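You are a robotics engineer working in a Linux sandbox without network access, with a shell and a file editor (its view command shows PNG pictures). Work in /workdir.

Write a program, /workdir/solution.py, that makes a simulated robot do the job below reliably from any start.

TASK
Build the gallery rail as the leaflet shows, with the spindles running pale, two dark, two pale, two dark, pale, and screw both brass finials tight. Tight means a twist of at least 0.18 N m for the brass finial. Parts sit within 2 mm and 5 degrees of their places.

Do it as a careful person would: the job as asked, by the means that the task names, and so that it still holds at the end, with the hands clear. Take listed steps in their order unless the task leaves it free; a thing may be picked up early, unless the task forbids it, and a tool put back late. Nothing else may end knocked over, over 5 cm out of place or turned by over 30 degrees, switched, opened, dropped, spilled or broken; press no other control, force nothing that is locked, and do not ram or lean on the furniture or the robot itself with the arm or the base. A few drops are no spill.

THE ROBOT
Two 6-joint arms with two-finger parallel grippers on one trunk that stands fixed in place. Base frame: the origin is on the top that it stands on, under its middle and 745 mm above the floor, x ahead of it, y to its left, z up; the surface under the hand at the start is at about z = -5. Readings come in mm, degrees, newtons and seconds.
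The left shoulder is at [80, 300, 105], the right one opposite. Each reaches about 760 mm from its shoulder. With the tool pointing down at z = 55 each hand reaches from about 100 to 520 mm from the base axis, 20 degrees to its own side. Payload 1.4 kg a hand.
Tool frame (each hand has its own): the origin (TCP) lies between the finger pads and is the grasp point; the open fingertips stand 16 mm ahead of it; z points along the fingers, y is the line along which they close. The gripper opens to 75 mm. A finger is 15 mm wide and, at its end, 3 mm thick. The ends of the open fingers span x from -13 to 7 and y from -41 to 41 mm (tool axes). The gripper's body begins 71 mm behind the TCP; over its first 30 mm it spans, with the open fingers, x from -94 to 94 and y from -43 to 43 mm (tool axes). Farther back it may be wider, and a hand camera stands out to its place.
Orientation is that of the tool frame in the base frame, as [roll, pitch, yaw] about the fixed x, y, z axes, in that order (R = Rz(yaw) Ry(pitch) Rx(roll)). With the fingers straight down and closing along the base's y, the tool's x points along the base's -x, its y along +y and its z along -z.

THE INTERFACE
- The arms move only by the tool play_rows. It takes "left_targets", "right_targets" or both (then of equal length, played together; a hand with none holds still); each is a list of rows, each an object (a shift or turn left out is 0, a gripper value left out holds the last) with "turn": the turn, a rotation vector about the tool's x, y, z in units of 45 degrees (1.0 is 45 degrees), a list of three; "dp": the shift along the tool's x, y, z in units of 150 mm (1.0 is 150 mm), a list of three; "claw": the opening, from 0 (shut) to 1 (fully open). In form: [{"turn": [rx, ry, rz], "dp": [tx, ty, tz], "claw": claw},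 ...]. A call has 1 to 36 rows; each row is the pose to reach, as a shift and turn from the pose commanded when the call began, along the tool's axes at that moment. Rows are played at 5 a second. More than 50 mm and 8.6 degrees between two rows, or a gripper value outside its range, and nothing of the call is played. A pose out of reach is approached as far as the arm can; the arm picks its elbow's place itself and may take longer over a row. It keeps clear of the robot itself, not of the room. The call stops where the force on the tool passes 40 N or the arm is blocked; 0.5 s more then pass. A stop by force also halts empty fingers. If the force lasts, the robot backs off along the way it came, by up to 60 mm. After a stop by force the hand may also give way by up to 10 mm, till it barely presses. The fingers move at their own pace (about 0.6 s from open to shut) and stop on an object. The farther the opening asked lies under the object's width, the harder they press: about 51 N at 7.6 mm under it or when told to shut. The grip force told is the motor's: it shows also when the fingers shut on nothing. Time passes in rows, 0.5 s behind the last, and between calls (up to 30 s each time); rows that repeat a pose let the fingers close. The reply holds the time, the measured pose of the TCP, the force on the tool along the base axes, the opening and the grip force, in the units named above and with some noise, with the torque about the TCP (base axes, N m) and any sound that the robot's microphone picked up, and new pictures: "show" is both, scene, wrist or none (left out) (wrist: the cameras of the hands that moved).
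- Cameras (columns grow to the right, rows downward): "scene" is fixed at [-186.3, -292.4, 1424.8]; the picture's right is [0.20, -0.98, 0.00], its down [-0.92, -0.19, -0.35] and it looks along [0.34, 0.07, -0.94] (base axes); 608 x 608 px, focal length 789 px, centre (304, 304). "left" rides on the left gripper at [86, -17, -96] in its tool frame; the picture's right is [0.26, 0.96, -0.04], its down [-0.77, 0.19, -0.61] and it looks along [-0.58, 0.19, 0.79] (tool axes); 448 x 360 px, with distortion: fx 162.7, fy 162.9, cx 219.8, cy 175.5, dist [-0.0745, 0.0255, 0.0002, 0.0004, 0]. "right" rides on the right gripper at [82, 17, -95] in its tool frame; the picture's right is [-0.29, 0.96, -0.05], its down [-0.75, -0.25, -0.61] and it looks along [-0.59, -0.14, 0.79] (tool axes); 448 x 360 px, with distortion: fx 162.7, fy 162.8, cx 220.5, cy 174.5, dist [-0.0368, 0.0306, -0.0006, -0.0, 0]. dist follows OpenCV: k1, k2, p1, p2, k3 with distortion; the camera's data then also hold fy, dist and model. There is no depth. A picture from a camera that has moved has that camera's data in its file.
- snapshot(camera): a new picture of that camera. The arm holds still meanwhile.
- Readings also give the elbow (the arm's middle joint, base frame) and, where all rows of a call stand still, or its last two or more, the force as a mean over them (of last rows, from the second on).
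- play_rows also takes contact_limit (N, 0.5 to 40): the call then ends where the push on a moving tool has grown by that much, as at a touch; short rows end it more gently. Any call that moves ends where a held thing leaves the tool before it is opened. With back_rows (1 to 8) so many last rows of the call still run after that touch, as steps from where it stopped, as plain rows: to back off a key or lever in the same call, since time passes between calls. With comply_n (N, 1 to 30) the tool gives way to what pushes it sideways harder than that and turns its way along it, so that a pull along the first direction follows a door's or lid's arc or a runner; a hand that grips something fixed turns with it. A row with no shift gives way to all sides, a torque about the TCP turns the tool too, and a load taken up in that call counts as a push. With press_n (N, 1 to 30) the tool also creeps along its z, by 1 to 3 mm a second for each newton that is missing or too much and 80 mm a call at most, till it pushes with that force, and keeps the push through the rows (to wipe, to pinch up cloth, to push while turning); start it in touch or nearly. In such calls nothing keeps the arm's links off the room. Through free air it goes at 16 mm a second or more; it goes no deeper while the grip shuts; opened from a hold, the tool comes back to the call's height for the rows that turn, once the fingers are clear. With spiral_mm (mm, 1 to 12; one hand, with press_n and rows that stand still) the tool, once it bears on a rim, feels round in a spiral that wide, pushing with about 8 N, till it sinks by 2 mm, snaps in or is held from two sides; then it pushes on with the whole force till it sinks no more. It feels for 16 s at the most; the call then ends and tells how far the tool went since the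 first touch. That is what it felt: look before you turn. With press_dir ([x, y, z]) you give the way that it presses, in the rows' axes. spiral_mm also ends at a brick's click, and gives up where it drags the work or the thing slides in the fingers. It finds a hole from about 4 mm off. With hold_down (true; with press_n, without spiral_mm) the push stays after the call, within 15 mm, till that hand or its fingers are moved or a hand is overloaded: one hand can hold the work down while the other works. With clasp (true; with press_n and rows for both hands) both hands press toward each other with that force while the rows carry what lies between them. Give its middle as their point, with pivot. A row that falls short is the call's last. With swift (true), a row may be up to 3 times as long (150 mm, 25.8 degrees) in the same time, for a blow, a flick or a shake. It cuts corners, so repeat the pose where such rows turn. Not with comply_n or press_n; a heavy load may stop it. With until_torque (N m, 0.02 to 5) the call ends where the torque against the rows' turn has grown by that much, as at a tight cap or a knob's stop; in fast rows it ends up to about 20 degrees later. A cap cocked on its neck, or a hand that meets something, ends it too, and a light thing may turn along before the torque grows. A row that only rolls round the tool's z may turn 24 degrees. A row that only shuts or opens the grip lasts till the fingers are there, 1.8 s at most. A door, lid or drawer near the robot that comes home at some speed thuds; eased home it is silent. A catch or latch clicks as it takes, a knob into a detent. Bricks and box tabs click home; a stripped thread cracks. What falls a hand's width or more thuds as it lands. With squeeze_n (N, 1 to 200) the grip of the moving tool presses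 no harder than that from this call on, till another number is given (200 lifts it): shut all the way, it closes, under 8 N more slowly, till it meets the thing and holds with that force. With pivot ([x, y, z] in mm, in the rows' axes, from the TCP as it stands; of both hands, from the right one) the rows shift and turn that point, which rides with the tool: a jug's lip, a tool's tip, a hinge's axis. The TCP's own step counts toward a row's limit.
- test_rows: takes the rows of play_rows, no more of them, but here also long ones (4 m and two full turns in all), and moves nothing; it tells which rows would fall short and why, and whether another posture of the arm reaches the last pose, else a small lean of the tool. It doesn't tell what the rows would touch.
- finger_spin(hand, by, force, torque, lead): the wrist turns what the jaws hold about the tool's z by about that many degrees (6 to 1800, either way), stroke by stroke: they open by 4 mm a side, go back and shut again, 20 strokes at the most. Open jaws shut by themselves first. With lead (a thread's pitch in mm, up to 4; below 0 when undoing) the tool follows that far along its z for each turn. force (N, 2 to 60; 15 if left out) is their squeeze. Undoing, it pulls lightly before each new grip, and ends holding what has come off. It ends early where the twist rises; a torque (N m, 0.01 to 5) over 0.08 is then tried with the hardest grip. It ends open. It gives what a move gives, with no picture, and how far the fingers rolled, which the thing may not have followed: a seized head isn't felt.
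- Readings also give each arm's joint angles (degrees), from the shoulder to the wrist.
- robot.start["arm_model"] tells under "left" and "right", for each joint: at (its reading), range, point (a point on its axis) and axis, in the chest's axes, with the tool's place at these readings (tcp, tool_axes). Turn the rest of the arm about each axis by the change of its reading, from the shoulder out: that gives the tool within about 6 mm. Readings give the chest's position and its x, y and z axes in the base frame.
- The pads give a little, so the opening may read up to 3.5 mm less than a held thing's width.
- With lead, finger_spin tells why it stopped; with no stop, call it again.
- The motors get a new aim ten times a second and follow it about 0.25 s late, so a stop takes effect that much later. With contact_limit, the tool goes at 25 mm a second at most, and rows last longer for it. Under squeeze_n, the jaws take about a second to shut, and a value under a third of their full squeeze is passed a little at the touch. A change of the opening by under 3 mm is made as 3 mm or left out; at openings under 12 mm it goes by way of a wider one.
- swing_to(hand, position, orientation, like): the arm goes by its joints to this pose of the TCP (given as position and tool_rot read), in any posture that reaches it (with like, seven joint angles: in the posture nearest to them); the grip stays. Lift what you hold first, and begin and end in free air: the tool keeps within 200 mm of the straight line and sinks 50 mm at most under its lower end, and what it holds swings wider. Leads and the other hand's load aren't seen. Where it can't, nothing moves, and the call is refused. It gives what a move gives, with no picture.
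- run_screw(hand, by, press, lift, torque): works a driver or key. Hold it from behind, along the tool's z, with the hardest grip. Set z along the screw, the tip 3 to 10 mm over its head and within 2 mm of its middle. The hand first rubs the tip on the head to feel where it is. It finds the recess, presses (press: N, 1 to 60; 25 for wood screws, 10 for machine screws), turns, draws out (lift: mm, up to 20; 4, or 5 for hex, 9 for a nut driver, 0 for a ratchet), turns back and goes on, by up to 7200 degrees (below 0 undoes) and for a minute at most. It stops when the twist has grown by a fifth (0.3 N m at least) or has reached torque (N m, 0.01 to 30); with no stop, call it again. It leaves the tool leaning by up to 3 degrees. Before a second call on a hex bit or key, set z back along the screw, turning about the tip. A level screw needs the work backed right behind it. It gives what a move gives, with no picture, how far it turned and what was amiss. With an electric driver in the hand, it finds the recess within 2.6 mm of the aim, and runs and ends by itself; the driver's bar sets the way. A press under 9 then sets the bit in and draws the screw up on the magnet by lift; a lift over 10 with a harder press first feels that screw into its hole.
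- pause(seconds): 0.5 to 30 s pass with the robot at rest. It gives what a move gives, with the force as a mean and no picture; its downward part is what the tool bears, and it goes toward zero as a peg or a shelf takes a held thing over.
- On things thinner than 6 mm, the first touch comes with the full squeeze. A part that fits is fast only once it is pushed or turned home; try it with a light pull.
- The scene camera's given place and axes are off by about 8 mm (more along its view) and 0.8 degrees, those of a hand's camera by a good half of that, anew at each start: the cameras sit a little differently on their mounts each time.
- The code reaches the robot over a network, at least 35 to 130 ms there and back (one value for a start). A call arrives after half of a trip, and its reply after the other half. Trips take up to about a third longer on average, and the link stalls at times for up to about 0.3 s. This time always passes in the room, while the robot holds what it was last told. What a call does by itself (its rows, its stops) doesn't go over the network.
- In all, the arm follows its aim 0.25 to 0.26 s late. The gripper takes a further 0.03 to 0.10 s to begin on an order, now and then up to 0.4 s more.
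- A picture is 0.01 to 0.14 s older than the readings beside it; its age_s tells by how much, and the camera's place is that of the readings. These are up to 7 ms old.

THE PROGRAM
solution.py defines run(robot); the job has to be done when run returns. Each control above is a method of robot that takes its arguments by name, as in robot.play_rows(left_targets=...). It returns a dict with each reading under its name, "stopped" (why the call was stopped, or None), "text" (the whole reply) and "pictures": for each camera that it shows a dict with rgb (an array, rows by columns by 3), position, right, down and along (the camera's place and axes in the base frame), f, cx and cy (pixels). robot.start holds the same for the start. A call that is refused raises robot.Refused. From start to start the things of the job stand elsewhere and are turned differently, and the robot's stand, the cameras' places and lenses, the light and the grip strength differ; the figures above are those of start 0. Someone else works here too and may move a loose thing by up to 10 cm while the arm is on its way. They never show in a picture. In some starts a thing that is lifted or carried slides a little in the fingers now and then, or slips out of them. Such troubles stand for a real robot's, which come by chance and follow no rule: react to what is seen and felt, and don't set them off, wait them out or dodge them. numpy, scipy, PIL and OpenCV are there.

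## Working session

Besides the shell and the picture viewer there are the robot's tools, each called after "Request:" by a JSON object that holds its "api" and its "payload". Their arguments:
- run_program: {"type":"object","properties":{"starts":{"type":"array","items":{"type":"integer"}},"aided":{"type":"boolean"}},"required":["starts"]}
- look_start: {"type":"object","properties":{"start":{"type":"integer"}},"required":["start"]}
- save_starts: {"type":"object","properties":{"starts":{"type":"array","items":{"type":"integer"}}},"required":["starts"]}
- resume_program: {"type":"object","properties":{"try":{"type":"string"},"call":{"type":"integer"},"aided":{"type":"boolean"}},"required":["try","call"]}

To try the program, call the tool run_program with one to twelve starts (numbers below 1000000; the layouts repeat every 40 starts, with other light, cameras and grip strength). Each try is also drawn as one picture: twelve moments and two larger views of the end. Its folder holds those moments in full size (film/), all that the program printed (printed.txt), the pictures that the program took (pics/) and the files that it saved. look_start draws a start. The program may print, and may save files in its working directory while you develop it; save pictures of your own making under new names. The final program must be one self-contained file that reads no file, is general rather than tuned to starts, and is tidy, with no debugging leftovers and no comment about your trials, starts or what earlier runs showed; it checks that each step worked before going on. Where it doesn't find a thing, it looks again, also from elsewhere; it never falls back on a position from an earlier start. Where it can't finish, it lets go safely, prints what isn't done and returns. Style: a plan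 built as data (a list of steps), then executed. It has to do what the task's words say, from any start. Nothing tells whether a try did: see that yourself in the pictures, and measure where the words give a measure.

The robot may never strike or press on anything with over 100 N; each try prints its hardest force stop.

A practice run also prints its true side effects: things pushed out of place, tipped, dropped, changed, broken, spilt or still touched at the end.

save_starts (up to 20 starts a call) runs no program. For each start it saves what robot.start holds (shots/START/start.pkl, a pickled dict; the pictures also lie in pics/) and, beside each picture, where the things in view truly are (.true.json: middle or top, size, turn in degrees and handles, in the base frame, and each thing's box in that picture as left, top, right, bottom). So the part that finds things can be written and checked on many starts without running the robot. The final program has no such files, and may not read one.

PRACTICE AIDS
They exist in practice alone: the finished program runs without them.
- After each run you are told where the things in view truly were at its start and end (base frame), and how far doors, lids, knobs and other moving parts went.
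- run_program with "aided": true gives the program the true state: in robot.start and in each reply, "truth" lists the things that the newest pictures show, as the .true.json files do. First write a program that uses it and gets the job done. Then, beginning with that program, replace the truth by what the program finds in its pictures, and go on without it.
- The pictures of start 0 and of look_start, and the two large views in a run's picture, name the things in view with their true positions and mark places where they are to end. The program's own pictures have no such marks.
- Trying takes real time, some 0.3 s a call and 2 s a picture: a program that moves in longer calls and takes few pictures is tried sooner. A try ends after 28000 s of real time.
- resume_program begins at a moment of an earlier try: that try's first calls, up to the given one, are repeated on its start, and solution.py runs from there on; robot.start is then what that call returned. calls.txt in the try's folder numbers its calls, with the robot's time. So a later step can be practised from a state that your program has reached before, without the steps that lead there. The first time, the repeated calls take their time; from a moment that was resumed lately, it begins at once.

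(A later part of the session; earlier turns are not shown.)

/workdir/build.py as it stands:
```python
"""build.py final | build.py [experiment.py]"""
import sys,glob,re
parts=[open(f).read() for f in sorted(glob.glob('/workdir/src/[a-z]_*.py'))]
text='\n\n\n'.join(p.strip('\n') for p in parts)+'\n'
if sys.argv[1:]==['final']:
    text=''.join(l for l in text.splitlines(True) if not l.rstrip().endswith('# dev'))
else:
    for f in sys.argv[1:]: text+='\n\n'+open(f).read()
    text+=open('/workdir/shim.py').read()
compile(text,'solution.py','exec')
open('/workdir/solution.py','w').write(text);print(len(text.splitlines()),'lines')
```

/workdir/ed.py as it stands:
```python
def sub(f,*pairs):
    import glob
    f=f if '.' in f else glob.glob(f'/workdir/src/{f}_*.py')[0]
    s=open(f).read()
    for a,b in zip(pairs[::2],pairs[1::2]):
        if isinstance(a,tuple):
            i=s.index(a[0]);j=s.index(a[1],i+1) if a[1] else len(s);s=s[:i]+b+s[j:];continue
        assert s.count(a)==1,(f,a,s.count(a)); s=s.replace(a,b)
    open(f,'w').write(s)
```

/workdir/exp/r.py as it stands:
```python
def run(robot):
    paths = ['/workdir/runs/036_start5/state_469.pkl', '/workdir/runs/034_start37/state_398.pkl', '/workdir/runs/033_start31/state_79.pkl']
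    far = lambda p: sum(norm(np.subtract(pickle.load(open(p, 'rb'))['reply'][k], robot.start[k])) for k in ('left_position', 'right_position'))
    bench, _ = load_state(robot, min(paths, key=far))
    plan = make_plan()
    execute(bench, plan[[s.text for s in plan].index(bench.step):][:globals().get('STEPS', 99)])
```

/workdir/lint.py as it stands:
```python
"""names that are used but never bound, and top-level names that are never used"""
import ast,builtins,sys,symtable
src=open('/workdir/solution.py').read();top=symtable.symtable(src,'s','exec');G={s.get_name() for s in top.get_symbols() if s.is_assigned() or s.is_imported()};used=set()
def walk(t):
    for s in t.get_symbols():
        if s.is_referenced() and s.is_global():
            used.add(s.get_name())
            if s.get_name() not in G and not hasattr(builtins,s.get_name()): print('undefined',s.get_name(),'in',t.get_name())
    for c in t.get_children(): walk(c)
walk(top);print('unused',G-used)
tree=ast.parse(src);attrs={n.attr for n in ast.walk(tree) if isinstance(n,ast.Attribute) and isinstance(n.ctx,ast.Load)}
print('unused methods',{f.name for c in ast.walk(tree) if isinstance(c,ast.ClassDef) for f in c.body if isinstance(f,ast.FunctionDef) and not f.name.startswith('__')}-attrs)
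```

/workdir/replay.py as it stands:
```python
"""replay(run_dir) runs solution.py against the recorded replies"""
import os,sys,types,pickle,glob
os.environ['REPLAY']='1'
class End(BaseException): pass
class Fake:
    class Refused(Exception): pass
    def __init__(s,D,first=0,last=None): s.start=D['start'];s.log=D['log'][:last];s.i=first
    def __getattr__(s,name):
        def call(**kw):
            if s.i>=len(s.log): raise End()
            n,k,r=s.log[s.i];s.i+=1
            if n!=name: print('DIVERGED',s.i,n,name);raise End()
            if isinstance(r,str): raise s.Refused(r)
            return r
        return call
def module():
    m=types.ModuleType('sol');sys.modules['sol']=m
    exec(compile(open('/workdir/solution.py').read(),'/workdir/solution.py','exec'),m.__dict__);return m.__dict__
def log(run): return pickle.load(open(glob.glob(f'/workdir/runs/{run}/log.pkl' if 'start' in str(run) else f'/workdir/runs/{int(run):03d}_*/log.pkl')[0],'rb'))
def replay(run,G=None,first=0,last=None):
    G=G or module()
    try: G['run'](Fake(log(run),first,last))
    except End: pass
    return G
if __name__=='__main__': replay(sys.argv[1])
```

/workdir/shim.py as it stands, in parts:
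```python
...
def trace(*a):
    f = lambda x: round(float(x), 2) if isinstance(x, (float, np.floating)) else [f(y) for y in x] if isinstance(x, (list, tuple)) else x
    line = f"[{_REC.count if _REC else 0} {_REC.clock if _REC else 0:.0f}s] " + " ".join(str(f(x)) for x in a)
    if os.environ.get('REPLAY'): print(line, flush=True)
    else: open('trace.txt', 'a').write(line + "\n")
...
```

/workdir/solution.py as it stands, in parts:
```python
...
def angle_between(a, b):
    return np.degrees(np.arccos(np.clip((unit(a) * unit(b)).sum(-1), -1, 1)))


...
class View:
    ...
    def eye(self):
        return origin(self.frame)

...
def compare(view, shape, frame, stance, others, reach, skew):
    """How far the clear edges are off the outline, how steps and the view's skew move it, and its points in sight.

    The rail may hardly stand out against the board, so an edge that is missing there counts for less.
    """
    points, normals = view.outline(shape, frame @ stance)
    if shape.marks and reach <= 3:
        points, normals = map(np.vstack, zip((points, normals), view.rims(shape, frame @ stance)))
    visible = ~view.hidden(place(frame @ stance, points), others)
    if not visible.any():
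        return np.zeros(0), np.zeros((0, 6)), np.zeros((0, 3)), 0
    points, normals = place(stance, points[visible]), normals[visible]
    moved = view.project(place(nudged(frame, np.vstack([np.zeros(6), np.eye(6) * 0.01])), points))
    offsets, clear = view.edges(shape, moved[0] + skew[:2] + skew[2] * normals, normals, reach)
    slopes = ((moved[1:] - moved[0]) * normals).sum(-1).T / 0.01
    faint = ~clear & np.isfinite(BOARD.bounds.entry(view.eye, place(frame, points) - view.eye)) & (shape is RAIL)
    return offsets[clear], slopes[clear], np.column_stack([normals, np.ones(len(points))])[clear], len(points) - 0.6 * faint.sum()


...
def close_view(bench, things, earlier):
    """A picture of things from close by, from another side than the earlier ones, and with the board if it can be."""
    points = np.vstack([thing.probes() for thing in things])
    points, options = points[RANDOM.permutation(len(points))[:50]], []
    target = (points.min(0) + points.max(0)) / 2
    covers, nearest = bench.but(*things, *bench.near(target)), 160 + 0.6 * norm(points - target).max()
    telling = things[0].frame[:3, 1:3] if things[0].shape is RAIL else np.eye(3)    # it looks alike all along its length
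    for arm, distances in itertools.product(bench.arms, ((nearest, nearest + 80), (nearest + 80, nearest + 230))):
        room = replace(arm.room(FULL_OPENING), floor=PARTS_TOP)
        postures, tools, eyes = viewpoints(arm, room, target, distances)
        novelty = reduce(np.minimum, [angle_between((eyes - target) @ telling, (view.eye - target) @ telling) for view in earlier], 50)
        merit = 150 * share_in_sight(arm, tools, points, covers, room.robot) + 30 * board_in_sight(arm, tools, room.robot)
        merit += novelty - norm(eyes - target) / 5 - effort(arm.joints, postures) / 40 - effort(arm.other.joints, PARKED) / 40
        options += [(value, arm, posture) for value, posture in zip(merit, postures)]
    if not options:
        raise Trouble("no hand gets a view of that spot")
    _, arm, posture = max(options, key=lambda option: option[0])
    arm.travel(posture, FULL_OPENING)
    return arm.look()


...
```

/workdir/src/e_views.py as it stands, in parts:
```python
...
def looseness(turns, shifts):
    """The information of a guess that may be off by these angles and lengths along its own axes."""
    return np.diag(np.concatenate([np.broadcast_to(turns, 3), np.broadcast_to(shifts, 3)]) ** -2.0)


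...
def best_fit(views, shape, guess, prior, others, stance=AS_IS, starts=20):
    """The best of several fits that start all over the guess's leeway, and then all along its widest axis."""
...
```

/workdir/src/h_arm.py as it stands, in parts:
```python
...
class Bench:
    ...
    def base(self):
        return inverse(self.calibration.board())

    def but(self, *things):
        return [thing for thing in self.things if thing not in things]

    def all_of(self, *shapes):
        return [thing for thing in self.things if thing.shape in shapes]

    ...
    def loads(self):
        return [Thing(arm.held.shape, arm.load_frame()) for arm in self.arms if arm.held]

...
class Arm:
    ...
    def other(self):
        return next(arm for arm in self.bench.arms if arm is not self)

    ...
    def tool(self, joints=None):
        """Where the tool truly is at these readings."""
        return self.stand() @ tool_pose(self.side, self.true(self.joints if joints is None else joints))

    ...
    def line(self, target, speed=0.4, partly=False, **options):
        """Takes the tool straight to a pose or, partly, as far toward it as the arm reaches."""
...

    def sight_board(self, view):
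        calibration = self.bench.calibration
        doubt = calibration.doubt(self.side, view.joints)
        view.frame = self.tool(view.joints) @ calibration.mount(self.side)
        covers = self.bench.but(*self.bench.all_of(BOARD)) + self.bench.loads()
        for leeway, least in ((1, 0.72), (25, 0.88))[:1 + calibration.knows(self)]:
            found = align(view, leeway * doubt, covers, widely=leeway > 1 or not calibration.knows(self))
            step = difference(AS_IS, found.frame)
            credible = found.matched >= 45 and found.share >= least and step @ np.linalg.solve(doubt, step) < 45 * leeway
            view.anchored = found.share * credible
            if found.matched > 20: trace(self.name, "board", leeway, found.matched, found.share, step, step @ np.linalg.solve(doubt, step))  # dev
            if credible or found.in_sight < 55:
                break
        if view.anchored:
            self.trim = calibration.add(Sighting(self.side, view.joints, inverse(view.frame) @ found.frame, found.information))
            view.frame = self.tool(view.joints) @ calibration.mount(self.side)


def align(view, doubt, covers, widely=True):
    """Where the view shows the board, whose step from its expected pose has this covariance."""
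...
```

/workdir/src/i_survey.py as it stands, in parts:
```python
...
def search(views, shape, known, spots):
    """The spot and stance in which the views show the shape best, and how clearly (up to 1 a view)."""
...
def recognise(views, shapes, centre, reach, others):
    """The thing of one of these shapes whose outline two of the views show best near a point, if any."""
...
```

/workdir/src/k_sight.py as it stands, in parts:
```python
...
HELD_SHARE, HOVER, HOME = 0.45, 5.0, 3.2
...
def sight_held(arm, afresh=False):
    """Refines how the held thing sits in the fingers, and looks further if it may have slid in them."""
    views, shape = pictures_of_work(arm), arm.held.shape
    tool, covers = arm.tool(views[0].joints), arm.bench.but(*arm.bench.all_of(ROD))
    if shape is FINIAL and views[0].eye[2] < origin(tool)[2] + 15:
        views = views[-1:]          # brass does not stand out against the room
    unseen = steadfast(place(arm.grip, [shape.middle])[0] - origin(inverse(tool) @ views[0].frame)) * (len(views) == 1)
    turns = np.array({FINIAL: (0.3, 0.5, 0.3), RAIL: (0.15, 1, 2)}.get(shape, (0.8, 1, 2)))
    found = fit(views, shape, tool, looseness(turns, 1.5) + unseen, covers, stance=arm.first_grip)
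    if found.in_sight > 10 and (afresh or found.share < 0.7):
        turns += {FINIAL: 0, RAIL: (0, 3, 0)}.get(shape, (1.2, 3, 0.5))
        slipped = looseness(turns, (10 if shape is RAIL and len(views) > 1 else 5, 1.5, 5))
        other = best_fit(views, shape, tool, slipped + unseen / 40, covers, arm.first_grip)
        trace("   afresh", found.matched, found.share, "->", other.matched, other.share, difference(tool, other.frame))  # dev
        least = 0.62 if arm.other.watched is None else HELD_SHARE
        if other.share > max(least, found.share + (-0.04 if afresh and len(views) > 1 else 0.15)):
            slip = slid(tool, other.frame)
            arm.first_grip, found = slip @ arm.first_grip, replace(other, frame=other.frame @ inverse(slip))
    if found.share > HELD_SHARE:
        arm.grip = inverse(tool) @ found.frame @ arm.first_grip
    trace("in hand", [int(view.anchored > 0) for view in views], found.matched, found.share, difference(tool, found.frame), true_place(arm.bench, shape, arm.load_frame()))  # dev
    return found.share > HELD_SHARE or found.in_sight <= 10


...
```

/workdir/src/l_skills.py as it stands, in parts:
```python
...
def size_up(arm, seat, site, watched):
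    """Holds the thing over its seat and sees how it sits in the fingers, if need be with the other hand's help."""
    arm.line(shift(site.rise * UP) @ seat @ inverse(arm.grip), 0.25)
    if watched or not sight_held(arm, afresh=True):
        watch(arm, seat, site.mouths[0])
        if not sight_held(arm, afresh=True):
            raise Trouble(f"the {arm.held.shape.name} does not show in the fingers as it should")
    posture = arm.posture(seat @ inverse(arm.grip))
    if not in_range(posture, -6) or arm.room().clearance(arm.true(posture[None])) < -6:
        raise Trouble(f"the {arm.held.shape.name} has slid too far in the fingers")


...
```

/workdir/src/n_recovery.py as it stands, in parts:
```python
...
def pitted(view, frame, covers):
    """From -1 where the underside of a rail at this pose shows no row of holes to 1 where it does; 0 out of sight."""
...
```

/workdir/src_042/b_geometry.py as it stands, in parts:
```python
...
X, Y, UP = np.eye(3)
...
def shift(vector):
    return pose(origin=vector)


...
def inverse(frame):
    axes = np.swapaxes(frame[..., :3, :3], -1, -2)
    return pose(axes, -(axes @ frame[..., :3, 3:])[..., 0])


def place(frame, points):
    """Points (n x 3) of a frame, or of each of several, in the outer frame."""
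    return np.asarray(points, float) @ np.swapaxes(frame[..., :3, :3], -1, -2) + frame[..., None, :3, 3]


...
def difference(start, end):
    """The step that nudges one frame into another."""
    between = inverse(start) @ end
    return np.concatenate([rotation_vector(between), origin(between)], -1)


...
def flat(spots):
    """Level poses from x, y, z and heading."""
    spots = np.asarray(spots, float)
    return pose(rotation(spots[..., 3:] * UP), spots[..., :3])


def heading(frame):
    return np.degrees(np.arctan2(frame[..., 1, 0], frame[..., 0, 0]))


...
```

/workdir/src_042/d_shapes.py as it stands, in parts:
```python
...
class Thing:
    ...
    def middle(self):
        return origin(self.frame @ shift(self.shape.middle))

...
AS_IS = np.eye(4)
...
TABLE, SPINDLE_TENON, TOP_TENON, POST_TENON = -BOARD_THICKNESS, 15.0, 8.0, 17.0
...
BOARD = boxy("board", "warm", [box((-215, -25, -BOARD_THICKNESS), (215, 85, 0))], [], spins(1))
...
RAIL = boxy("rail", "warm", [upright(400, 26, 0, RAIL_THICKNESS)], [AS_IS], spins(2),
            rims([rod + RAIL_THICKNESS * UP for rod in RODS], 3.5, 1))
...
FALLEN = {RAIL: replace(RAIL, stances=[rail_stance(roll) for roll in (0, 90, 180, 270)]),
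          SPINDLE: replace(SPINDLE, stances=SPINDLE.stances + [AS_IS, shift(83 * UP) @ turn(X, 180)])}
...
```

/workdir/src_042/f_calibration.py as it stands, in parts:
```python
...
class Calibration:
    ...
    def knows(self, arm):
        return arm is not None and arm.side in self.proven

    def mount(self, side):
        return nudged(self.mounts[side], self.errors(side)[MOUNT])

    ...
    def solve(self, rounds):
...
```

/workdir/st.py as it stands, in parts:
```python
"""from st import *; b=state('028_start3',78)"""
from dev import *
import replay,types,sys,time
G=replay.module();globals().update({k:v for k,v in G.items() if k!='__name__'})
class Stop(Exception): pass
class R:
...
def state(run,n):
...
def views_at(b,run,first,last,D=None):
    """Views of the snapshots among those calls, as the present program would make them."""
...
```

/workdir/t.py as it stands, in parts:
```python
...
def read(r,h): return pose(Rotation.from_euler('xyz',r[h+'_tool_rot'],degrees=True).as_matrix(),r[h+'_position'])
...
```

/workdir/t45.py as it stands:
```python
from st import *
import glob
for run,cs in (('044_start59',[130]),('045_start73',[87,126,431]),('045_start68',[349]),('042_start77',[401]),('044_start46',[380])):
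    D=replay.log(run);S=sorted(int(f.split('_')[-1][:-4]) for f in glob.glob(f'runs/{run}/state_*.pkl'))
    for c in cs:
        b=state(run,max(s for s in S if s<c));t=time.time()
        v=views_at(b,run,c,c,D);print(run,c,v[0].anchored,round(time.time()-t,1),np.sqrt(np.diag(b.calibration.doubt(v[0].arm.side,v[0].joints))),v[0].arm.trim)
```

```bash
cd /workdir && cat > /tmp/e.py <<'E'
from ed import sub
sub('h',('''    def sight_board(self, view):''','''        if view.anchored:
            self.trim'''),
'''    def sight_board(self, view):
        """Sets a picture right by the board, which has to show all the more clearly where it is not expected."""
        calibration = self.bench.calibration
        doubt = calibration.doubt(self.side, view.joints)
        view.frame = self.tool(view.joints) @ calibration.mount(self.side)
        covers = self.bench.but(*self.bench.all_of(BOARD)) + self.bench.loads()
        for leeway in (1, 25) if calibration.knows(self) else (1,):
            found = align(view, leeway * doubt, covers, widely=leeway > 1 or not calibration.knows(self))
            step = difference(AS_IS, found.frame)
            beyond_doubt = calibration.knows(self) and found.matched >= 100 and found.share >= 0.88
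            expected = step @ np.linalg.solve(doubt, step) < (1000 if beyond_doubt else 45)
            view.anchored = found.share * (expected and found.matched >= 45 and found.share >= 0.72)
            if found.matched > 20: trace(self.name, "board", leeway, found.matched, found.share, step, step @ np.linalg.solve(doubt, step))  # dev
            if view.anchored or found.share > 0.55 or found.in_sight < 100:
                break
''')
sub('k','''        least = 0.62 if arm.other.watched is None else HELD_SHARE
        if other.share > max(least, found.share + (-0.04 if afresh and len(views) > 1 else 0.15)):
''','''        least, lead = 0.62 if arm.other.watched is None else HELD_SHARE, -0.04 if afresh and len(views) > 1 else 0.15
        if other.share > max(least, found.share + lead) and (lead < 0 or other.matched > (1 + lead) * found.matched):
''')
sub('l','''    arm.line(shift(site.rise * UP) @ seat @ inverse(arm.grip), 0.25)
''','''    arm.line(shift(site.rise * UP) @ seat @ inverse(arm.grip), 0.25, partly=True)
''')
E
PYTHONPATH=/workdir python /tmp/e.py && python build.py && python t45.py | grep start | cut -c1-40
```

```text
2675 lines
044_start59 130 1.0 0.5 [0.17 0.13 0.18 
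045_start73 87 0.994535519125683 0.0 [0.
045_start73 126 0.8947368421052632 0.0 [
045_start73 431 0.9534883720930233 0.0 [
045_start68 349 1.0 0.0 [0.13 0.14 0.18 
042_start77 401 1.0 0.0 [0.15 0.16 0.17 
044_start46 380 0.0 0.0 [0.14 0.1  0.17 
```

Request:
{"api": "run_program", "payload": {"starts": [49,54,56,57,60,61], "aided": true}}

```text
start 49: the program ran to its end; ended at 1179 s after 680 calls; force stops 0; side effects: none; picture: runs/047_start49/film.png
truly, at the start (base frame, mm): ash spindle middle [418.0, 261.0, 45.0], turned -145.0 degrees; walnut spindle middle [331.0, 249.0, 45.0], turned -55.0 degrees; walnut spindle middle [288.0, 244.0, 45.0], turned -119.0 degrees; ash spindle middle [368.0, 305.0, 45.0], turned 48.0 degrees; ash spindle middle [281.0, 293.0, 45.0], turned 54.0 degrees; walnut spindle middle [412.0, 310.0, 45.0], turned -163.0 degrees; walnut spindle middle [325.0, 299.0, 45.0], turned -108.0 degrees; ash spindle middle [375.0, 255.0, 45.0], turned -154.0 degrees; gallery post middle [278.0, -424.0, 33.0], turned -60.0 degrees; gallery post middle [432.0, -207.0, 33.0], turned -142.0 degrees; top rail middle [214.0, -57.0, 3.0], turned 88.0 degrees; brass finial middle [295.0, -523.0, 8.0], turned -8.0 degrees; brass finial middle [282.0, -363.0, 8.0], turned -25.0 degrees; spindle block middle [350.0, 277.0, 7.0], turned -83.0 degrees; post block middle [488.0, -451.0, 7.0], turned -35.0 degrees; gallery rail leaflet middle [605.0, 42.0, 127.0], turned -86.0 degrees
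truly, at the end (base frame, mm): ash spindle middle [331.0, 55.0, 49.0], turned 135.0 degrees; walnut spindle middle [330.0, -185.0, 49.0], turned -36.0 degrees; walnut spindle middle [330.0, -145.0, 49.0], turned 142.0 degrees; ash spindle middle [330.0, -65.0, 49.0], turned -13.0 degrees; ash spindle middle [329.0, -225.0, 49.0], turned 76.0 degrees; walnut spindle middle [330.0, 15.0, 49.0], turned 127.0 degrees; walnut spindle middle [330.0, -25.0, 49.0], turned -180.0 degrees; ash spindle middle [330.0, -105.0, 49.0], turned 154.0 degrees; gallery post middle [331.0, 95.0, 44.0], turned 90.0 degrees; gallery post middle [329.0, -265.0, 44.0], turned -89.0 degrees; top rail middle [330.0, -85.0, 91.0], turned 90.0 degrees; brass finial middle [329.0, -265.0, 116.0], turned -82.0 degrees; brass finial middle [331.0, 95.0, 116.0], turned -158.0 degrees; spindle block middle [349.0, 277.0, 7.0], turned -83.0 degrees; post block middle [488.0, -451.0, 7.0], turned -35.0 degrees
Trying to put the right finial on its rod: the finial does not show where it was.
The gallery rail is built and both finials are tight.

start 54: the program ran to its end; ended at 1149 s after 588 calls; force stops 0; side effects: none; picture: runs/047_start54/film.png
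truly, at the start (base frame, mm): ash spindle middle [201.0, 612.0, 47.0], turned -59.0 degrees; walnut spindle middle [328.0, 549.0, 47.0], turned -56.0 degrees; walnut spindle middle [240.0, 558.0, 47.0], turned 129.0 degrees; ash spindle middle [196.0, 562.0, 47.0], turned 87.0 degrees; ash spindle middle [284.0, 553.0, 47.0], turned -176.0 degrees; walnut spindle middle [333.0, 599.0, 47.0], turned 61.0 degrees; walnut spindle middle [289.0, 603.0, 47.0], turned 18.0 degrees; ash spindle middle [245.0, 607.0, 47.0], turned -53.0 degrees; gallery post middle [255.0, 187.0, 35.0], turned -113.0 degrees; gallery post middle [502.0, 24.0, 35.0], turned 168.0 degrees; top rail middle [458.0, 292.0, 4.0], turned -86.0 degrees; brass finial middle [177.0, 287.0, 9.0], turned 28.0 degrees; brass finial middle [146.0, 152.0, 9.0], turned 44.0 degrees; gallery rail leaflet middle [610.0, 262.0, 129.0], turned -93.0 degrees; post block middle [435.0, -85.0, 8.0], turned -90.0 degrees; spindle block middle [264.0, 580.0, 8.0], turned -96.0 degrees
truly, at the end (base frame, mm): ash spindle middle [324.0, 439.0, 51.0], turned -126.0 degrees; walnut spindle middle [320.0, 359.0, 51.0], turned -83.0 degrees; walnut spindle middle [314.0, 240.0, 51.0], turned -1.0 degrees; ash spindle middle [316.0, 279.0, 51.0], turned -44.0 degrees; ash spindle middle [318.0, 319.0, 51.0], turned 144.0 degrees; walnut spindle middle [322.0, 399.0, 51.0], turned 37.0 degrees; walnut spindle middle [312.0, 199.0, 51.0], turned -111.0 degrees; ash spindle middle [310.0, 160.0, 51.0], turned -105.0 degrees; gallery post middle [326.0, 479.0, 46.0], turned -3.0 degrees; gallery post middle [308.0, 120.0, 46.0], turned 177.0 degrees; top rail middle [317.0, 300.0, 92.0], turned -93.0 degrees; brass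 finial middle [308.0, 120.0, 117.0], turned -131.0 degrees; brass finial middle [327.0, 479.0, 117.0], turned -106.0 degrees; spindle block middle [264.0, 580.0, 8.0], turned -95.0 degrees; long divider middle [318.0, -857.0, 25.0], turned -3.0 degrees; short divider middle [315.0, -907.0, 25.0], turned -3.0 degrees
The gallery rail is built and both finials are tight.

start 56: the program ran to its end; ended at 1111 s after 575 calls; force stops 0; side effects: none; picture: runs/047_start56/film.png
truly, at the start (base frame, mm): ash spindle middle [248.0, 23.0, 44.0], turned 54.0 degrees; walnut spindle middle [206.0, 36.0, 44.0], turned 10.0 degrees; walnut spindle middle [122.0, 63.0, 44.0], turned -176.0 degrees; ash spindle middle [164.0, 50.0, 44.0], turned 166.0 degrees; ash spindle middle [263.0, 70.0, 44.0], turned -147.0 degrees; walnut spindle middle [138.0, 111.0, 44.0], turned 12.0 degrees; walnut spindle middle [179.0, 97.0, 44.0], turned 173.0 degrees; ash spindle middle [221.0, 84.0, 44.0], turned -164.0 degrees; gallery post middle [534.0, -490.0, 33.0], turned -156.0 degrees; gallery post middle [365.0, -592.0, 33.0], turned 0.0 degrees; top rail middle [463.0, -260.0, 2.0], turned -92.0 degrees; brass finial middle [290.0, -263.0, 7.0], turned -96.0 degrees; brass finial middle [341.0, -536.0, 7.0], turned 46.0 degrees; gallery rail leaflet middle [617.0, -230.0, 127.0], turned -86.0 degrees; spindle block middle [193.0, 67.0, 6.0], turned -108.0 degrees; post block middle [515.0, -597.0, 6.0], turned -76.0 degrees
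truly, at the end (base frame, mm): ash spindle middle [344.0, -390.0, 48.0], turned 4.0 degrees; walnut spindle middle [340.0, -350.0, 48.0], turned -75.0 degrees; walnut spindle middle [320.0, -151.0, 48.0], turned 131.0 degrees; ash spindle middle [316.0, -112.0, 48.0], turned 96.0 degrees; ash spindle middle [332.0, -271.0, 48.0], turned 142.0 degrees; walnut spindle middle [336.0, -311.0, 48.0], turned -69.0 degrees; walnut spindle middle [324.0, -191.0, 48.0], turned 122.0 degrees; ash spindle middle [328.0, -231.0, 48.0], turned 148.0 degrees; gallery post middle [312.0, -72.0, 44.0], turned -84.0 degrees; gallery post middle [348.0, -430.0, 44.0], turned 5.0 degrees; top rail middle [331.0, -251.0, 90.0], turned -84.0 degrees; brass finial middle [348.0, -430.0, 115.0], turned 139.0 degrees; brass finial middle [312.0, -72.0, 115.0], turned -103.0 degrees; post block middle [515.0, -597.0, 6.0], turned -76.0 degrees
The gallery rail is built and both finials are tight.

start 57: the program ran to its end; ended at 1176 s after 621 calls; force stops 0; side effects: none; picture: runs/047_start57/film.png
truly, at the start (base frame, mm): ash spindle middle [153.0, 558.0, 46.0], turned -162.0 degrees; walnut spindle middle [180.0, 516.0, 46.0], turned 171.0 degrees; walnut spindle middle [143.0, 492.0, 46.0], turned 174.0 degrees; ash spindle middle [228.0, 605.0, 46.0], turned -162.0 degrees; ash spindle middle [190.0, 581.0, 46.0], turned 12.0 degrees; walnut spindle middle [217.0, 539.0, 46.0], turned 50.0 degrees; walnut spindle middle [254.0, 563.0, 46.0], turned -91.0 degrees; ash spindle middle [116.0, 534.0, 46.0], turned -87.0 degrees; gallery post middle [294.0, -266.0, 34.0], turned 21.0 degrees; gallery post middle [380.0, -247.0, 34.0], turned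 112.0 degrees; top rail middle [401.0, 187.0, 3.0], turned -84.0 degrees; brass finial middle [339.0, -142.0, 8.0], turned -147.0 degrees; brass finial middle [166.0, -13.0, 8.0], turned -71.0 degrees; gallery rail leaflet middle [556.0, 361.0, 128.0], turned -87.0 degrees; post block middle [472.0, -89.0, 7.0], turned -124.0 degrees; spindle block middle [185.0, 549.0, 7.0], turned -58.0 degrees
truly, at the end (base frame, mm): ash spindle middle [277.0, 181.0, 50.0], turned 63.0 degrees; walnut spindle middle [286.0, 142.0, 50.0], turned 62.0 degrees; walnut spindle middle [295.0, 103.0, 50.0], turned 68.0 degrees; ash spindle middle [240.0, 337.0, 50.0], turned 86.0 degrees; ash spindle middle [268.0, 220.0, 50.0], turned -101.0 degrees; walnut spindle middle [259.0, 259.0, 50.0], turned -62.0 degrees; walnut spindle middle [249.0, 298.0, 50.0], turned 172.0 degrees; ash spindle middle [305.0, 64.0, 50.0], turned 104.0 degrees; gallery post middle [231.0, 376.0, 45.0], turned -168.0 degrees; gallery post middle [314.0, 25.0, 45.0], turned 104.0 degrees; top rail middle [272.0, 201.0, 91.0], turned -77.0 degrees; brass finial middle [314.0, 25.0, 116.0], turned -172.0 degrees; brass finial middle [231.0, 376.0, 116.0], turned -92.0 degrees; spindle block middle [185.0, 548.0, 7.0], turned -57.0 degrees
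The gallery rail is built and both finials are tight.

start 60: the program ran to its end; ended at 1270 s after 739 calls; force stops 0; side effects: none; picture: runs/047_start60/film.png
truly, at the start (base frame, mm): ash spindle middle [415.0, 255.0, 47.0], turned -44.0 degrees; walnut spindle middle [458.0, 248.0, 47.0], turned -28.0 degrees; walnut spindle middle [372.0, 263.0, 47.0], turned 15.0 degrees; ash spindle middle [328.0, 270.0, 47.0], turned -81.0 degrees; ash spindle middle [380.0, 312.0, 47.0], turned -95.0 degrees; walnut spindle middle [467.0, 297.0, 47.0], turned 127.0 degrees; walnut spindle middle [423.0, 305.0, 47.0], turned 137.0 degrees; ash spindle middle [336.0, 319.0, 47.0], turned -167.0 degrees; gallery post middle [51.0, -128.0, 8.0], turned 5.0 degrees; gallery post middle [252.0, -534.0, 35.0], turned 124.0 degrees; top rail middle [395.0, -59.0, 4.0], turned -94.0 degrees; brass finial middle [164.0, -139.0, 9.0], turned -44.0 degrees; brass finial middle [441.0, -343.0, 9.0], turned -98.0 degrees; spindle block middle [397.0, 284.0, 8.0], turned -99.0 degrees; post block middle [328.0, -471.0, 8.0], turned -57.0 degrees; gallery rail leaflet middle [590.0, -132.0, 129.0], turned -90.0 degrees
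truly, at the end (base frame, mm): gallery post middle [283.0, -255.0, 46.0], turned 180.0 degrees; gallery post middle [288.0, 105.0, 46.0], turned -91.0 degrees; top rail middle [285.0, -76.0, 92.0], turned -91.0 degrees; brass finial middle [288.0, 105.0, 117.0], turned -104.0 degrees; brass finial middle [282.0, -255.0, 117.0], turned 173.0 degrees; post block middle [328.0, -471.0, 8.0], turned -57.0 degrees; spindle block middle [397.0, 284.0, 8.0], turned -100.0 degrees
Trying to set the right post on its rod: the post does not show where it was.
The gallery rail is built and both finials are tight.

start 61: the program ran to its end; ended at 1246 s after 740 calls; force stops 0; side effects: none; picture: runs/047_start61/film.png
truly, at the start (base frame, mm): ash spindle middle [516.0, 380.0, 46.0], turned 106.0 degrees; walnut spindle middle [483.0, 342.0, 46.0], turned 35.0 degrees; walnut spindle middle [416.0, 399.0, 46.0], turned 175.0 degrees; ash spindle middle [450.0, 370.0, 46.0], turned 76.0 degrees; ash spindle middle [549.0, 352.0, 46.0], turned 82.0 degrees; walnut spindle middle [482.0, 409.0, 46.0], turned -68.0 degrees; walnut spindle middle [517.0, 313.0, 46.0], turned 54.0 degrees; ash spindle middle [449.0, 437.0, 46.0], turned 147.0 degrees; gallery post middle [141.0, 3.0, 34.0], turned 160.0 degrees; gallery post middle [175.0, -195.0, 34.0], turned 52.0 degrees; top rail middle [435.0, -19.0, 4.0], turned -92.0 degrees; brass finial middle [144.0, -228.0, 9.0], turned -122.0 degrees; brass finial middle [162.0, -87.0, 9.0], turned -26.0 degrees; post block middle [368.0, -303.0, 8.0], turned 32.0 degrees; spindle block middle [483.0, 375.0, 8.0], turned -130.0 degrees; gallery rail leaflet middle [589.0, 0.0, 128.0], turned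 -95.0 degrees
truly, at the end (base frame, mm): ash spindle middle [280.0, 34.0, 50.0], turned -15.0 degrees; walnut spindle middle [298.0, 112.0, 50.0], turned -44.0 degrees; walnut spindle middle [263.0, -44.0, 50.0], turned 71.0 degrees; ash spindle middle [289.0, 73.0, 50.0], turned 4.0 degrees; ash spindle middle [254.0, -83.0, 50.0], turned -33.0 degrees; walnut spindle middle [271.0, -5.0, 50.0], turned -156.0 degrees; walnut spindle middle [307.0, 151.0, 50.0], turned -8.0 degrees; ash spindle middle [316.0, 190.0, 50.0], turned 21.0 degrees; gallery post middle [325.0, 229.0, 45.0], turned -103.0 degrees; gallery post middle [245.0, -122.0, 45.0], turned -103.0 degrees; top rail middle [285.0, 54.0, 92.0], turned -103.0 degrees; brass finial middle [245.0, -122.0, 117.0], turned -169.0 degrees; brass finial middle [325.0, 229.0, 117.0], turned -114.0 degrees; post block middle [368.0, -303.0, 8.0], turned 32.0 degrees; spindle block middle [482.0, 375.0, 8.0], turned -130.0 degrees
Trying to set the right post on its rod: the left arm does not reach that far.
Trying to lay the top rail on: the rail slipped out of the fingers.
Trying to lay the top rail on: the fingers did not close squarely on the rail.
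Trying to lay the top rail on: the rail does not show where it was.
The gallery rail is built and both finials are tight.
```

```bash
cd /workdir; cp -r src src_047; ./sm 047 | cut -c1-140; python ck.py 047; r=047_start61; n=$(grep TROUBLE runs/$r/trace.txt | head -1 | sed -E 's/^\[([0-9]+).*/\1/'); ./tr $r $((n-14)) $((n+22)) "PECK|PRESS|STATE|seated|route|gripped|improv|sight|hunted|in hand" 110 | head -20; echo; n=$(grep TROUBLE runs/$r/trace.txt | sed -n 2p | sed -E 's/^\[([0-9]+).*/\1/'); ./tr $r $((n-4)) $((n+150)) "PECK|PRESS|STATE|seated|route|gripped|improv|sight|hunted|stray|found" 110 | head -40
```

```text
== 047_start49 calls 680 pecks 18 routes 15: The gallery rail is built and both finials are tight.
526  the finial does not show where it was 434
== 047_start54 calls 588 pecks 13 routes 14: The gallery rail is built and both finials are tight.
== 047_start56 calls 575 pecks 13 routes 14: The gallery rail is built and both finials are tight.
== 047_start57 calls 621 pecks 13 routes 14: The gallery rail is built and both finials are tight.
== 047_start60 calls 739 pecks 20 routes 15: The gallery rail is built and both finials are tight.
151  the post does not show where it was 350
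== 047_start61 calls 740 pecks 17 routes 15: The gallery rail is built and both finials are tight.
130  the left arm does not reach that far 320
402  the rail slipped out of the fingers 332
425  the fingers did not close squarely on the rail 396
443  the rail does not show where it was 400
047_start49 awwaawwa off 0.6 tilt 0
047_start54 awwaawwa off 1.4 tilt 0
047_start56 awwaawwa off 1.4 tilt 0
047_start57 awwaawwa off 1.2 tilt 0
047_start60 awwaawwa off 1.5 tilt 0
047_start61 awwaawwa off 0.7 tilt 0
116 seated? post 106 0.91 0.93 -0.7 15.7 T[5.8 1.2 -0.4]0
116 STATE set the left post on its rod 320
116 route post 2.38 left 2 direct
119 sight post 68 0.82 [-0.52 -0.1 0.1 0.0 -2.1 -0.4]
121 sight post 141 0.82 [0.15 0.1 -1.0 0.8 -3.5 -3.2]
124 gripped 23.2 [-0.06 -0.29 0.3 -0.7 -0.4 0.5] T[2.3 -15.8 3.3]0
130 in hand [1, 1] 117 0.89 [-0.38 -0. 0.1 0. -0.1 0.] T[4.7 -7.5 -1.4]21
130 STATE TROUBLE the left arm does not reach that far 320
139 sight post 71 0.99 [0.09 -0.3 -0.3 0.1 -0.2 -1.6]
139 route post 3.77 left 1 direct
141 sight post 77 0.89 [0.27 0.2 -4.4 6.8 2.3 -3.0]
143 sight post 175 0.92 [0.11 0.3 3.9 -5. -1.4 4.7]
146 gripped 23.2 [0.06 -0.08 0.1 -0.2 -1.0 0.2] T[5.8 7.6 -1.7]0
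152 in hand [0, 1] 110 0.92 [0.28 -0. 0.1 0. 0.4 -0.] T[3.9 -6.3 -2.7]1

400 gripped 25.6 [0.19 0.03 -0.3 -0.1 -0.2 -1.7] T[8.7 -5.5 2.8]0
402 STATE TROUBLE the rail slipped out of the fingers 332
411 found rail [394.78 -11.12 8.8] -0.0 T[5.9 -4.7 -4.9]0
417 hunted rail [-2.49 48.9 -126.99] T[5.8 -4.6 -4.9]0
417 improvised rail right 3.47
419 sight rail 97 0.79 [-1.22 -0.3 -0.0 -0.0 -1.0 3.6]
421 sight rail 223 0.98 [-2.76 -1.5 -0.5 -0.3 -2.9 10.6]
423 gripped 0.0 [-0.02 -0.02 0.0 -0.4 -0.0 -0.1] T[6.4 -1.6 -19.2]0
425 STATE TROUBLE the fingers did not close squarely on the rail 396
433 found rail [394.43 -9.42 8.9] 0.0 T[7.5 -4. -5.]0
439 hunted rail [-1.21 2.39 -14.2] T[7.5 -4. -5.]0
439 improvised rail left 3.45
442 sight rail 47 0.49 [-0.02 -0. 0.3 -0.0 2.4 0.0]
443 STATE TROUBLE the rail does not show where it was 400
452 found rail [393.47 -9.85 4.0] -1.0 T[6.9 -3.1 -0.]0
458 hunted rail [0.61 -0.86 -5.] T[6.9 -3.2 -0.]0
458 route rail 6.17 right 0 direct
460 sight rail 96 0.96 [-0.4 -0.71 -0.0 0.1 -2.5 -1.8]
462 sight rail 187 0.97 [-0.13 0.3 0.0 0.0 0.5 -0.3]
465 gripped 25.5 [-0.01 -0.15 0.0 -0.6 -0.0 -0.6] T[7.2 -5. 2.1]0
486 PECK 0 -1.82 [-1.6, -1.1, -2.0]
510 PECK 1 -2.43 [-0.7, -1.0, -0.9]
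535 PECK 2 -7.87 [0.3, -0.1, 0.3]
```

```bash
cd /workdir && grep -E "hunted rail" runs/0[34]*/trace.txt | sed -E 's/ +/ /g' | cut -c1-130 | head -20; cat > t46.py <<'E'
from st import *
import glob,re
for f in sorted(glob.glob('runs/04*/trace.txt')):
  run=f.split('/')[1];T=open(f).read()
  for m in re.finditer(r'\[(\d+) \d+s\] found rail \[(.*?)\] (\S+) (.*)',T):
    c=int(m[1]);S=sorted(int(f.split('_')[-1][:-4]) for f in glob.glob(f'runs/{run}/state_*.pkl'))
    h=re.search(r'\[(\d+) \d+s\] hunted rail',T[m.end():m.end()+3000])
    if not h or not [s for s in S if s<c]: continue
    D=replay.log(run);b=state(run,max(s for s in S if s<c));G['trace']=lambda *a:None
    rail=b.all_of(RAIL)[0];b.things.remove(rail)
    V=views_at(b,run,c-3,int(h[1]),D)
    p=place(b.base(),[np.array(m[2].split(),float)])[0]
    merit,t=recognise(V[:2],[FALLEN[RAIL]],p,40,b.things)
    level=flat([*t.middle()[:2],TABLE,heading(t.frame)]);out=[]
    for v in V: v.slack=0.5
    for st_ in FALLEN[RAIL].stances:
        r=best_fit(V[-3:],RAIL,level,looseness((0.1,0.1,1.5),(2,4,0.1)),b.things,st_,starts=6);out.append((r.matched,round(r.share,2),round(sum(pitted(v,r.frame@st_,b.things) for v in V[-3:]),1)))
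    print(run,c,m[3],m[4],round(t.frame[2,2]),[tuple(map(float,o)) for o in out])
E
python t46.py 2>&1 | tail -12
```

```text
runs/033_start1/trace.txt:[459 636s] hunted rail [ -0.6 1.08 -19.43] T[ 3.9 -2.1 -0.8]0
runs/033_start5/trace.txt:[437 588s] hunted rail [ -2.46 2.85 -30.89] T[ 1.8 4.5 -2.4]0
runs/034_start37/trace.txt:[408 804s] hunted rail [ -1.15 71.19 -110.52] T[6.5 9.3 3.5]90
runs/034_start37/trace.txt:[421 830s] hunted rail [13.73 5.92 0. ] T[-7.2 3.4 3.5]90
runs/034_start37/trace.txt:[441 864s] hunted rail [-10.59 -16.28 -5.72] T[3.7 6.3 3.5]90
runs/034_start37/trace.txt:[454 887s] hunted rail [-2.58 -0.51 0. ] T[6.3 6.8 3.5]90
runs/034_start37/trace.txt:[475 926s] hunted rail [ 4.74 1.01 12.55] T[ 1.2 15.8 3.4]90
runs/034_start37/trace.txt:[493 994s] hunted rail [-8.19 27.63 -2. ] T[8.9 3.7 3.4]90
runs/036_start29/trace.txt:[481 660s] hunted rail [-0.12 0.09 6.2 ] T[-3.9 -8.2 -3.5]24
runs/038_start37/trace.txt:[413 814s] hunted rail [ 5.58 69.86 -105.52] T[-0.2 10.6 -1.6]90
runs/039_start37/trace.txt:[413 814s] hunted rail [ 5.4 69.97 -105.52] T[-0.1 10.5 -1.4]90
runs/041_start5/trace.txt:[517 757s] hunted rail [ 3.38 29.9 -70.27] T[ 0.4 2.7 -1.8]0
runs/041_start5/trace.txt:[550 817s] hunted rail [-4.85 1.78 1.95] T[ 3.5 -1.2 -1.8]0
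runs/044_start62/trace.txt:[405 576s] hunted rail [-0.54 -2.33 4.29] T[-4.4 16.3 -1.4]4
runs/047_start61/trace.txt:[417 587s] hunted rail [ -2.49 48.9 -126.99] T[ 5.8 -4.6 -4.9]0
runs/047_start61/trace.txt:[439 626s] hunted rail [ -1.21 2.39 -14.27] T[ 7.5 -4. -5. ]0
runs/047_start61/trace.txt:[458 674s] hunted rail [ 0.61 -0.86 -5. ] T[ 6.9 -3.2 -0. ]0
047_start61 411 -0.0 T[ 5.9 -4.7 -4.9]0 0 [(376.0, 0.89, 0.0), (369.0, 0.92, 0.0), (352.0, 0.94, -3.0), (364.0, 0.95, -1.0)]
047_start61 433 0.0 T[ 7.5 -4.  -5. ]0 -1 [(401.0, 0.94, 0.0), (340.0, 0.87, -1.0), (351.0, 0.93, -3.0), (338.0, 0.84, -0.800000011920929)]
047_start61 452 -1.0 T[ 6.9 -3.1 -0. ]0 -1 [(372.0, 0.92, 0.0), (337.0, 0.9, -1.0), (333.0, 0.93, -3.0), (342.0, 0.89, -1.0)]
```

```bash
cd /workdir && cat > /tmp/e.py <<'E'
from ed import sub
sub('i','''    telling = things[0].frame[:3, 1:3] if things[0].shape is RAIL else np.eye(3)    # it looks alike all along its length
''','''    shape = things[0].shape
    telling = things[0].frame[:3, 1:3] if shape.name == RAIL.name else np.eye(3)    # it looks alike all along its length
''','''        novelty = reduce(np.minimum, [angle_between((eyes - target) @ telling, (view.eye - target) @ telling) for view in earlier], 50)
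''','''        sides = (eyes - target) @ telling
        novelty = reduce(np.minimum, [angle_between(sides, (view.eye - target) @ telling) for view in earlier], 50)
        if shape is FALLEN[RAIL] and not earlier:
            novelty = -angle_between(sides, UP @ telling)       # from straight above, its width tells how it lies
''')
sub('e','''view.eye)) & (shape is RAIL)''','''view.eye)) & (shape.name == RAIL.name)''')
E
PYTHONPATH=/workdir python /tmp/e.py && python build.py && cat mkresume.py exp/one.py; awk 'length>130' solution.py | wc -l;  awk 'length>120' solution.py | grep -v "# dev" | wc -l; grep -E "^\[40[0-3] " runs/047_start61/trace.txt | cut -c1-100
```

```text
2679 lines
"""mkresume.py 026_start9:123 ... [extra exp files]: builds a solution that goes on from whichever of those saved states fits"""
import sys,os
S=[a.split(':') for a in sys.argv[1:] if ':' in a]
open('/workdir/exp/r.py','w').write(f'''def run(robot):
    paths = {[f'/workdir/runs/{r}/state_{n}.pkl' for r,n in S]}
    far = lambda p: sum(norm(np.subtract(pickle.load(open(p, 'rb'))['reply'][k], robot.start[k])) for k in ('left_position', 'right_position'))
    bench, _ = load_state(robot, min(paths, key=far))
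    plan = make_plan()
    execute(bench, plan[[s.text for s in plan].index(bench.step):][:globals().get('STEPS', 99)])
''')
os.system('cd /workdir; python build.py exp/r.py '+' '.join(a for a in sys.argv[1:] if ':' not in a))
STEPS = 1
27
59
[400 557s] gripped 25.6 [ 0.19  0.03 -0.32 -0.11 -0.24 -1.71] T[ 8.7 -5.5  2.8]0
[402 560s] REPLY stopped in row 4 (left hand): the held thing left the tool; the commanded pose is n
[402 560s] STATE TROUBLE the rail slipped out of the fingers 332
```

```bash
cd /workdir && python mkresume.py 047_start61:402 exp/one.py; sed -n 401,404p runs/047_start61/calls.txt | cut -c1-120
```

```text
2690 lines
401 558.6 s play_rows
402 560.0 s play_rows
403 563.4 s play_rows
404 563.4 s snapshot
```

Request:
{"api": "resume_program", "payload": {"try": "047_start61", "call": 402, "aided": true}}

```text
start 61: the program ran to its end; ended at 620 s after 48 calls; force stops 0; side effects: none; picture: runs/048_start61/film.png
truly, at the start (base frame, mm): ash spindle middle [516.0, 380.0, 46.0], turned 106.0 degrees; walnut spindle middle [483.0, 342.0, 46.0], turned 35.0 degrees; walnut spindle middle [416.0, 399.0, 46.0], turned 175.0 degrees; ash spindle middle [450.0, 370.0, 46.0], turned 76.0 degrees; ash spindle middle [549.0, 352.0, 46.0], turned 82.0 degrees; walnut spindle middle [482.0, 409.0, 46.0], turned -68.0 degrees; walnut spindle middle [517.0, 313.0, 46.0], turned 54.0 degrees; ash spindle middle [449.0, 437.0, 46.0], turned 147.0 degrees; gallery post middle [141.0, 3.0, 34.0], turned 160.0 degrees; gallery post middle [175.0, -195.0, 34.0], turned 52.0 degrees; top rail middle [435.0, -19.0, 4.0], turned -92.0 degrees; brass finial middle [144.0, -228.0, 9.0], turned -122.0 degrees; brass finial middle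 [162.0, -87.0, 9.0], turned -26.0 degrees; post block middle [368.0, -303.0, 8.0], turned 32.0 degrees; spindle block middle [483.0, 375.0, 8.0], turned -130.0 degrees; gallery rail leaflet middle [589.0, 0.0, 128.0], turned -95.0 degrees
truly, at the end (base frame, mm): ash spindle middle [280.0, 34.0, 50.0], turned -15.0 degrees; walnut spindle middle [298.0, 112.0, 50.0], turned -44.0 degrees; walnut spindle middle [263.0, -44.0, 50.0], turned 71.0 degrees; ash spindle middle [289.0, 73.0, 50.0], turned 4.0 degrees; ash spindle middle [254.0, -83.0, 50.0], turned -33.0 degrees; walnut spindle middle [271.0, -5.0, 50.0], turned -156.0 degrees; walnut spindle middle [307.0, 151.0, 50.0], turned -8.0 degrees; ash spindle middle [316.0, 190.0, 50.0], turned 21.0 degrees; gallery post middle [325.0, 229.0, 45.0], turned -103.0 degrees; gallery post middle [245.0, -122.0, 45.0], turned -102.0 degrees; top rail middle [285.0, 54.0, 92.0], turned -103.0 degrees; brass finial middle [144.0, -228.0, 9.0], turned -122.0 degrees; brass finial middle [162.0, -87.0, 9.0], turned -26.0 degrees; spindle block middle [482.0, 375.0, 8.0], turned -130.0 degrees; gallery rail leaflet middle [589.0, 0.0, 128.0], turned -95.0 degrees; post block middle [368.0, -303.0, 8.0], turned 32.0 degrees
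The gallery rail is built and both finials are tight.
```

```bash
cd /workdir && ./tr 048_start61 0 1000 "PECK|PRESS|STATE|seated|route|gripped|improv|hunted|stray|found" 110; python build.py final; python lint.py; awk 'length>120 {print FILENAME":"NR": "length}' solution.py | wc -l; python -m pyflakes solution.py 2>&1 | head -3; grep -nE "trace|seen\(|report\(|save_state|true_place|pickle|open\(" solution.py
```

```text
411 found rail [394.93 -9.62 3.8] -1.0 T[7.4 -4.5 0.1]0
417 hunted rail [-3.86 48.69 -131.9] T[7.3 -4.5 0.1]0
417 route rail 6.06 right 0 direct
424 gripped 25.6 [-0.12 -0.36 -0.1 -1.1 0.1 -1.6] T[7.6 -5.3 2.9]0
442 PECK 0 -14.79 [-2.3, -1.7, -2.3]
445 PRESS 12 0.84 [0.7, 0.2, 6.9]
450 seated? rail 171 0.91 0.9 -0.4 0.84 T[4.9 -3. 0.]0
450 STATE lay the top rail on 282
2566 lines
unused {'leaning_cost', 'run'}
unused methods set()
43
python3.13: No module named pyflakes
```

```bash
cd /workdir && awk 'length>120 && !/# dev$/ {print substr(FILENAME,5,1)":"FNR":"$0}' src/[a-z]_*.py
```

```text
c:57:    return SHOULDER_OUT + UPPER_ARM * np.sin(upper) + FOREARM[0] * np.cos(fore) + FOREARM[2] * np.sin(fore) + WRIST * np.sin(hand)
d:14:    return starts[chosen] + ways[chosen] * (numbers[:, None] * 0.618 % 1), unit(ways[chosen]), one[chosen], other[chosen]
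d:53:        return [self.pieces[0][[corner, corner | bit, corner]] for corner in range(8) for bit in (1, 2, 4) if not corner & bit]
e:5:TINTS, FINE_TINTS = (np.array([[1, 0, 0.06], [-1, yellow, 0.06], [0, -yellow, 0.06]], np.float32) for yellow in (0.3, 0.7))
e:274:    faint = ~clear & np.isfinite(BOARD.bounds.entry(view.eye, place(frame, points) - view.eye)) & (shape.name == RAIL.name)
e:275:    return offsets[clear], slopes[clear], np.column_stack([normals, np.ones(len(points))])[clear], len(points) - 0.6 * faint.sum()
f:7:ERROR_SPREAD = np.array([1.2, 0.7, 0.9, 2, 2, 3] + [0.02, 0.05, 0.1, 0.25] + [0.5] * 3 + [4] * 3 + [0.3, 1, 0.1, 2, 2.5, 1.5])
g:54:        itself = (norm(hand[:, :, None, :3] - own[:, None, :, :3]) - hand[:, :, None, 3] - own[:, None, :, 3]).min((1, 2))
g:95:        one, other = (corners[index] + RANDOM.random() * (corners[index + 1] - corners[index]) for index in (first, last))
h:60:            balls.append(arm_balls(arm.side, arm.stand(), arm.true(arm.joints), arm.balls()[:0 if arm is own else None]))
h:74:        self.field.blind = ndimage.maximum_filter(self.field.blind, 41) | self.field.mask(hand_outlines(FULL_OPENING), margin=10)
h:84:        return pose(Rotation.from_euler("xyz", self.reading("tool_rot"), degrees=True).as_matrix(), self.reading("position"))
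h:207:            stopped = self.follow(path + np.linspace(self.joints - path[0], goal - path[-1], len(path)), opening=opening)
h:250:            self.trim = calibration.add(Sighting(self.side, view.joints, inverse(view.frame) @ found.frame, found.information))
h:263:        return covered(frames) + view.look_up(holes, view.project(place(frames, HOLES))).mean(-1) - norm(steps) ** 2 / 200
i:121:    return (shown & (norm(centres)[:, None] ** 2 + nearest * (nearest - 2 * along) > (balls[:, 3] + 4) ** 2).all(-1)).mean(-1)
i:132:        choices = [viewpoints(arm, room, point + 20 * Y, (210, 340), count=1500) for point in (RODS[0] * 0.7, 0 * X, RODS[1] * 0.7)]
i:179:    telling = things[0].frame[:3, 1:3] if shape.name == RAIL.name else np.eye(3)    # it looks alike all along its length
i:187:        merit = 150 * share_in_sight(arm, tools, points, covers, room.robot) + 30 * board_in_sight(arm, tools, room.robot)
i:188:        merit += novelty - norm(eyes - target) / 5 - effort(arm.joints, postures) / 40 - effort(arm.other.joints, PARKED) / 40
i:200:               for other in others if other.shape in (BOARD, RAIL, SPINDLE_BLOCK) and not other.doubtful for part in other.boxes())
i:211:            swings = ((0, 30, 60) if shape is POST else (0,)) if standing else range(0, 360, 30 if shape is FINIAL else 180)
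i:213:                fits = [fit([view], shape, flat(spot + (0, 0, 0, swing)), RESTING, covers, (6, 4, 3, 2, 2), stance) for view in views]
i:216:                merit = np.mean([each.share * min(each.matched / 12, 1) for each in fits]) + clarity / len(views) / 2 - apart / 100
i:226:    shares = [fit(views, SPINDLE, each.frame, looseness(0.5, 2), {thing, *contents} - {each}).share for each in contents]
i:251:    """A thing of one of these shapes that is not yet known: picks likely spots, near the board first, and looks closely."""
i:260:        clarity, spot, stance, shape = max((search(views, shape, bench.things, spots)[0] + (shape,) for shape in shapes),
j:108:    return arm.posture(np.array([tools, tools @ shift(-STAND_OFF / 2 * UP), tools @ shift(-STAND_OFF * UP), shift(rise * UP) @ tools]))
j:115:    reached = in_range(postures[0], 1 - leeway) & in_range(postures, -1.5 - leeway / 2).all(0) & (tools[..., 2, 2] < -0.25)
j:172:    boxes = [part for each in bench.but(thing) for part in each.boxes()] + [part.moved(bench.base()) for part in FOOT_PLATES]
k:50:            found = fit([view], thing.shape, frame, prior, covers + [Thing(BOARD, shift(-2 * UP))], stance=inverse(spot) @ thing.frame)
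k:110:        probes = np.vstack([probes[np.argsort(norm(probes - tip))[:30]], np.linspace(tip, tip - (mouth + 2) * 0.7 * UP, 10)])
l:103:    """Turns a finial a little on its rod and pulls at it lightly, so that it only stays down if the thread has caught."""
m:21:        return (heading(self.arm.tool() @ inverse(self.grip)) - self.angles.mean() + 180) % 360 - 180 + self.angles.mean()
m:63:            finial.frame = shift([*origin(finial.frame)[:2], ROD_TOP - LEAD_IN - PITCH * min(finial.turned, FULL_THREAD) / 360])
n:17:    colours = [np.minimum(image, 2 * image) for image in (view.colour_map(shape.colour, bench.things) for view in views)]
n:30:            screened = sum(leaflet.boxes()[0].entry(views[-1].eye, place(poses, [shape.middle])[:, 0] - views[-1].eye) < 0.98
n:33:                            + colour_weight * view.look_up(colour, view.project(place(poses, shape.inside[:16]))).mean(-1)
n:37:        samples = np.pad(spots, ((0, 0), (0, 2))) + RANDOM.normal(size=(len(spots), 6)) * spread * (1, 1, 1, 1, 2.5, 1.5)
n:97:    giving, hand, choices = giver.posture(frames @ inverse(giver.grip)), move_balls(inverse(giver.grip), giver.balls()), []
n:155:    return [Site(block.frame @ shift(hole), (SPINDLE_TENON,)) for block in bench.all_of(SPINDLE_BLOCK) for hole in BLOCK_HOLES]
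o:33:    others = [options(bench, spare[0], each) for each, thing in zip(SEATS[shape], fitted) if each is not seat and not thing
o:81:            *(Step(f"put the {end} finial on its rod", fit_part, (FINIAL, seat)) for end, seat in zip(ends, SEATS[FINIAL])),
```

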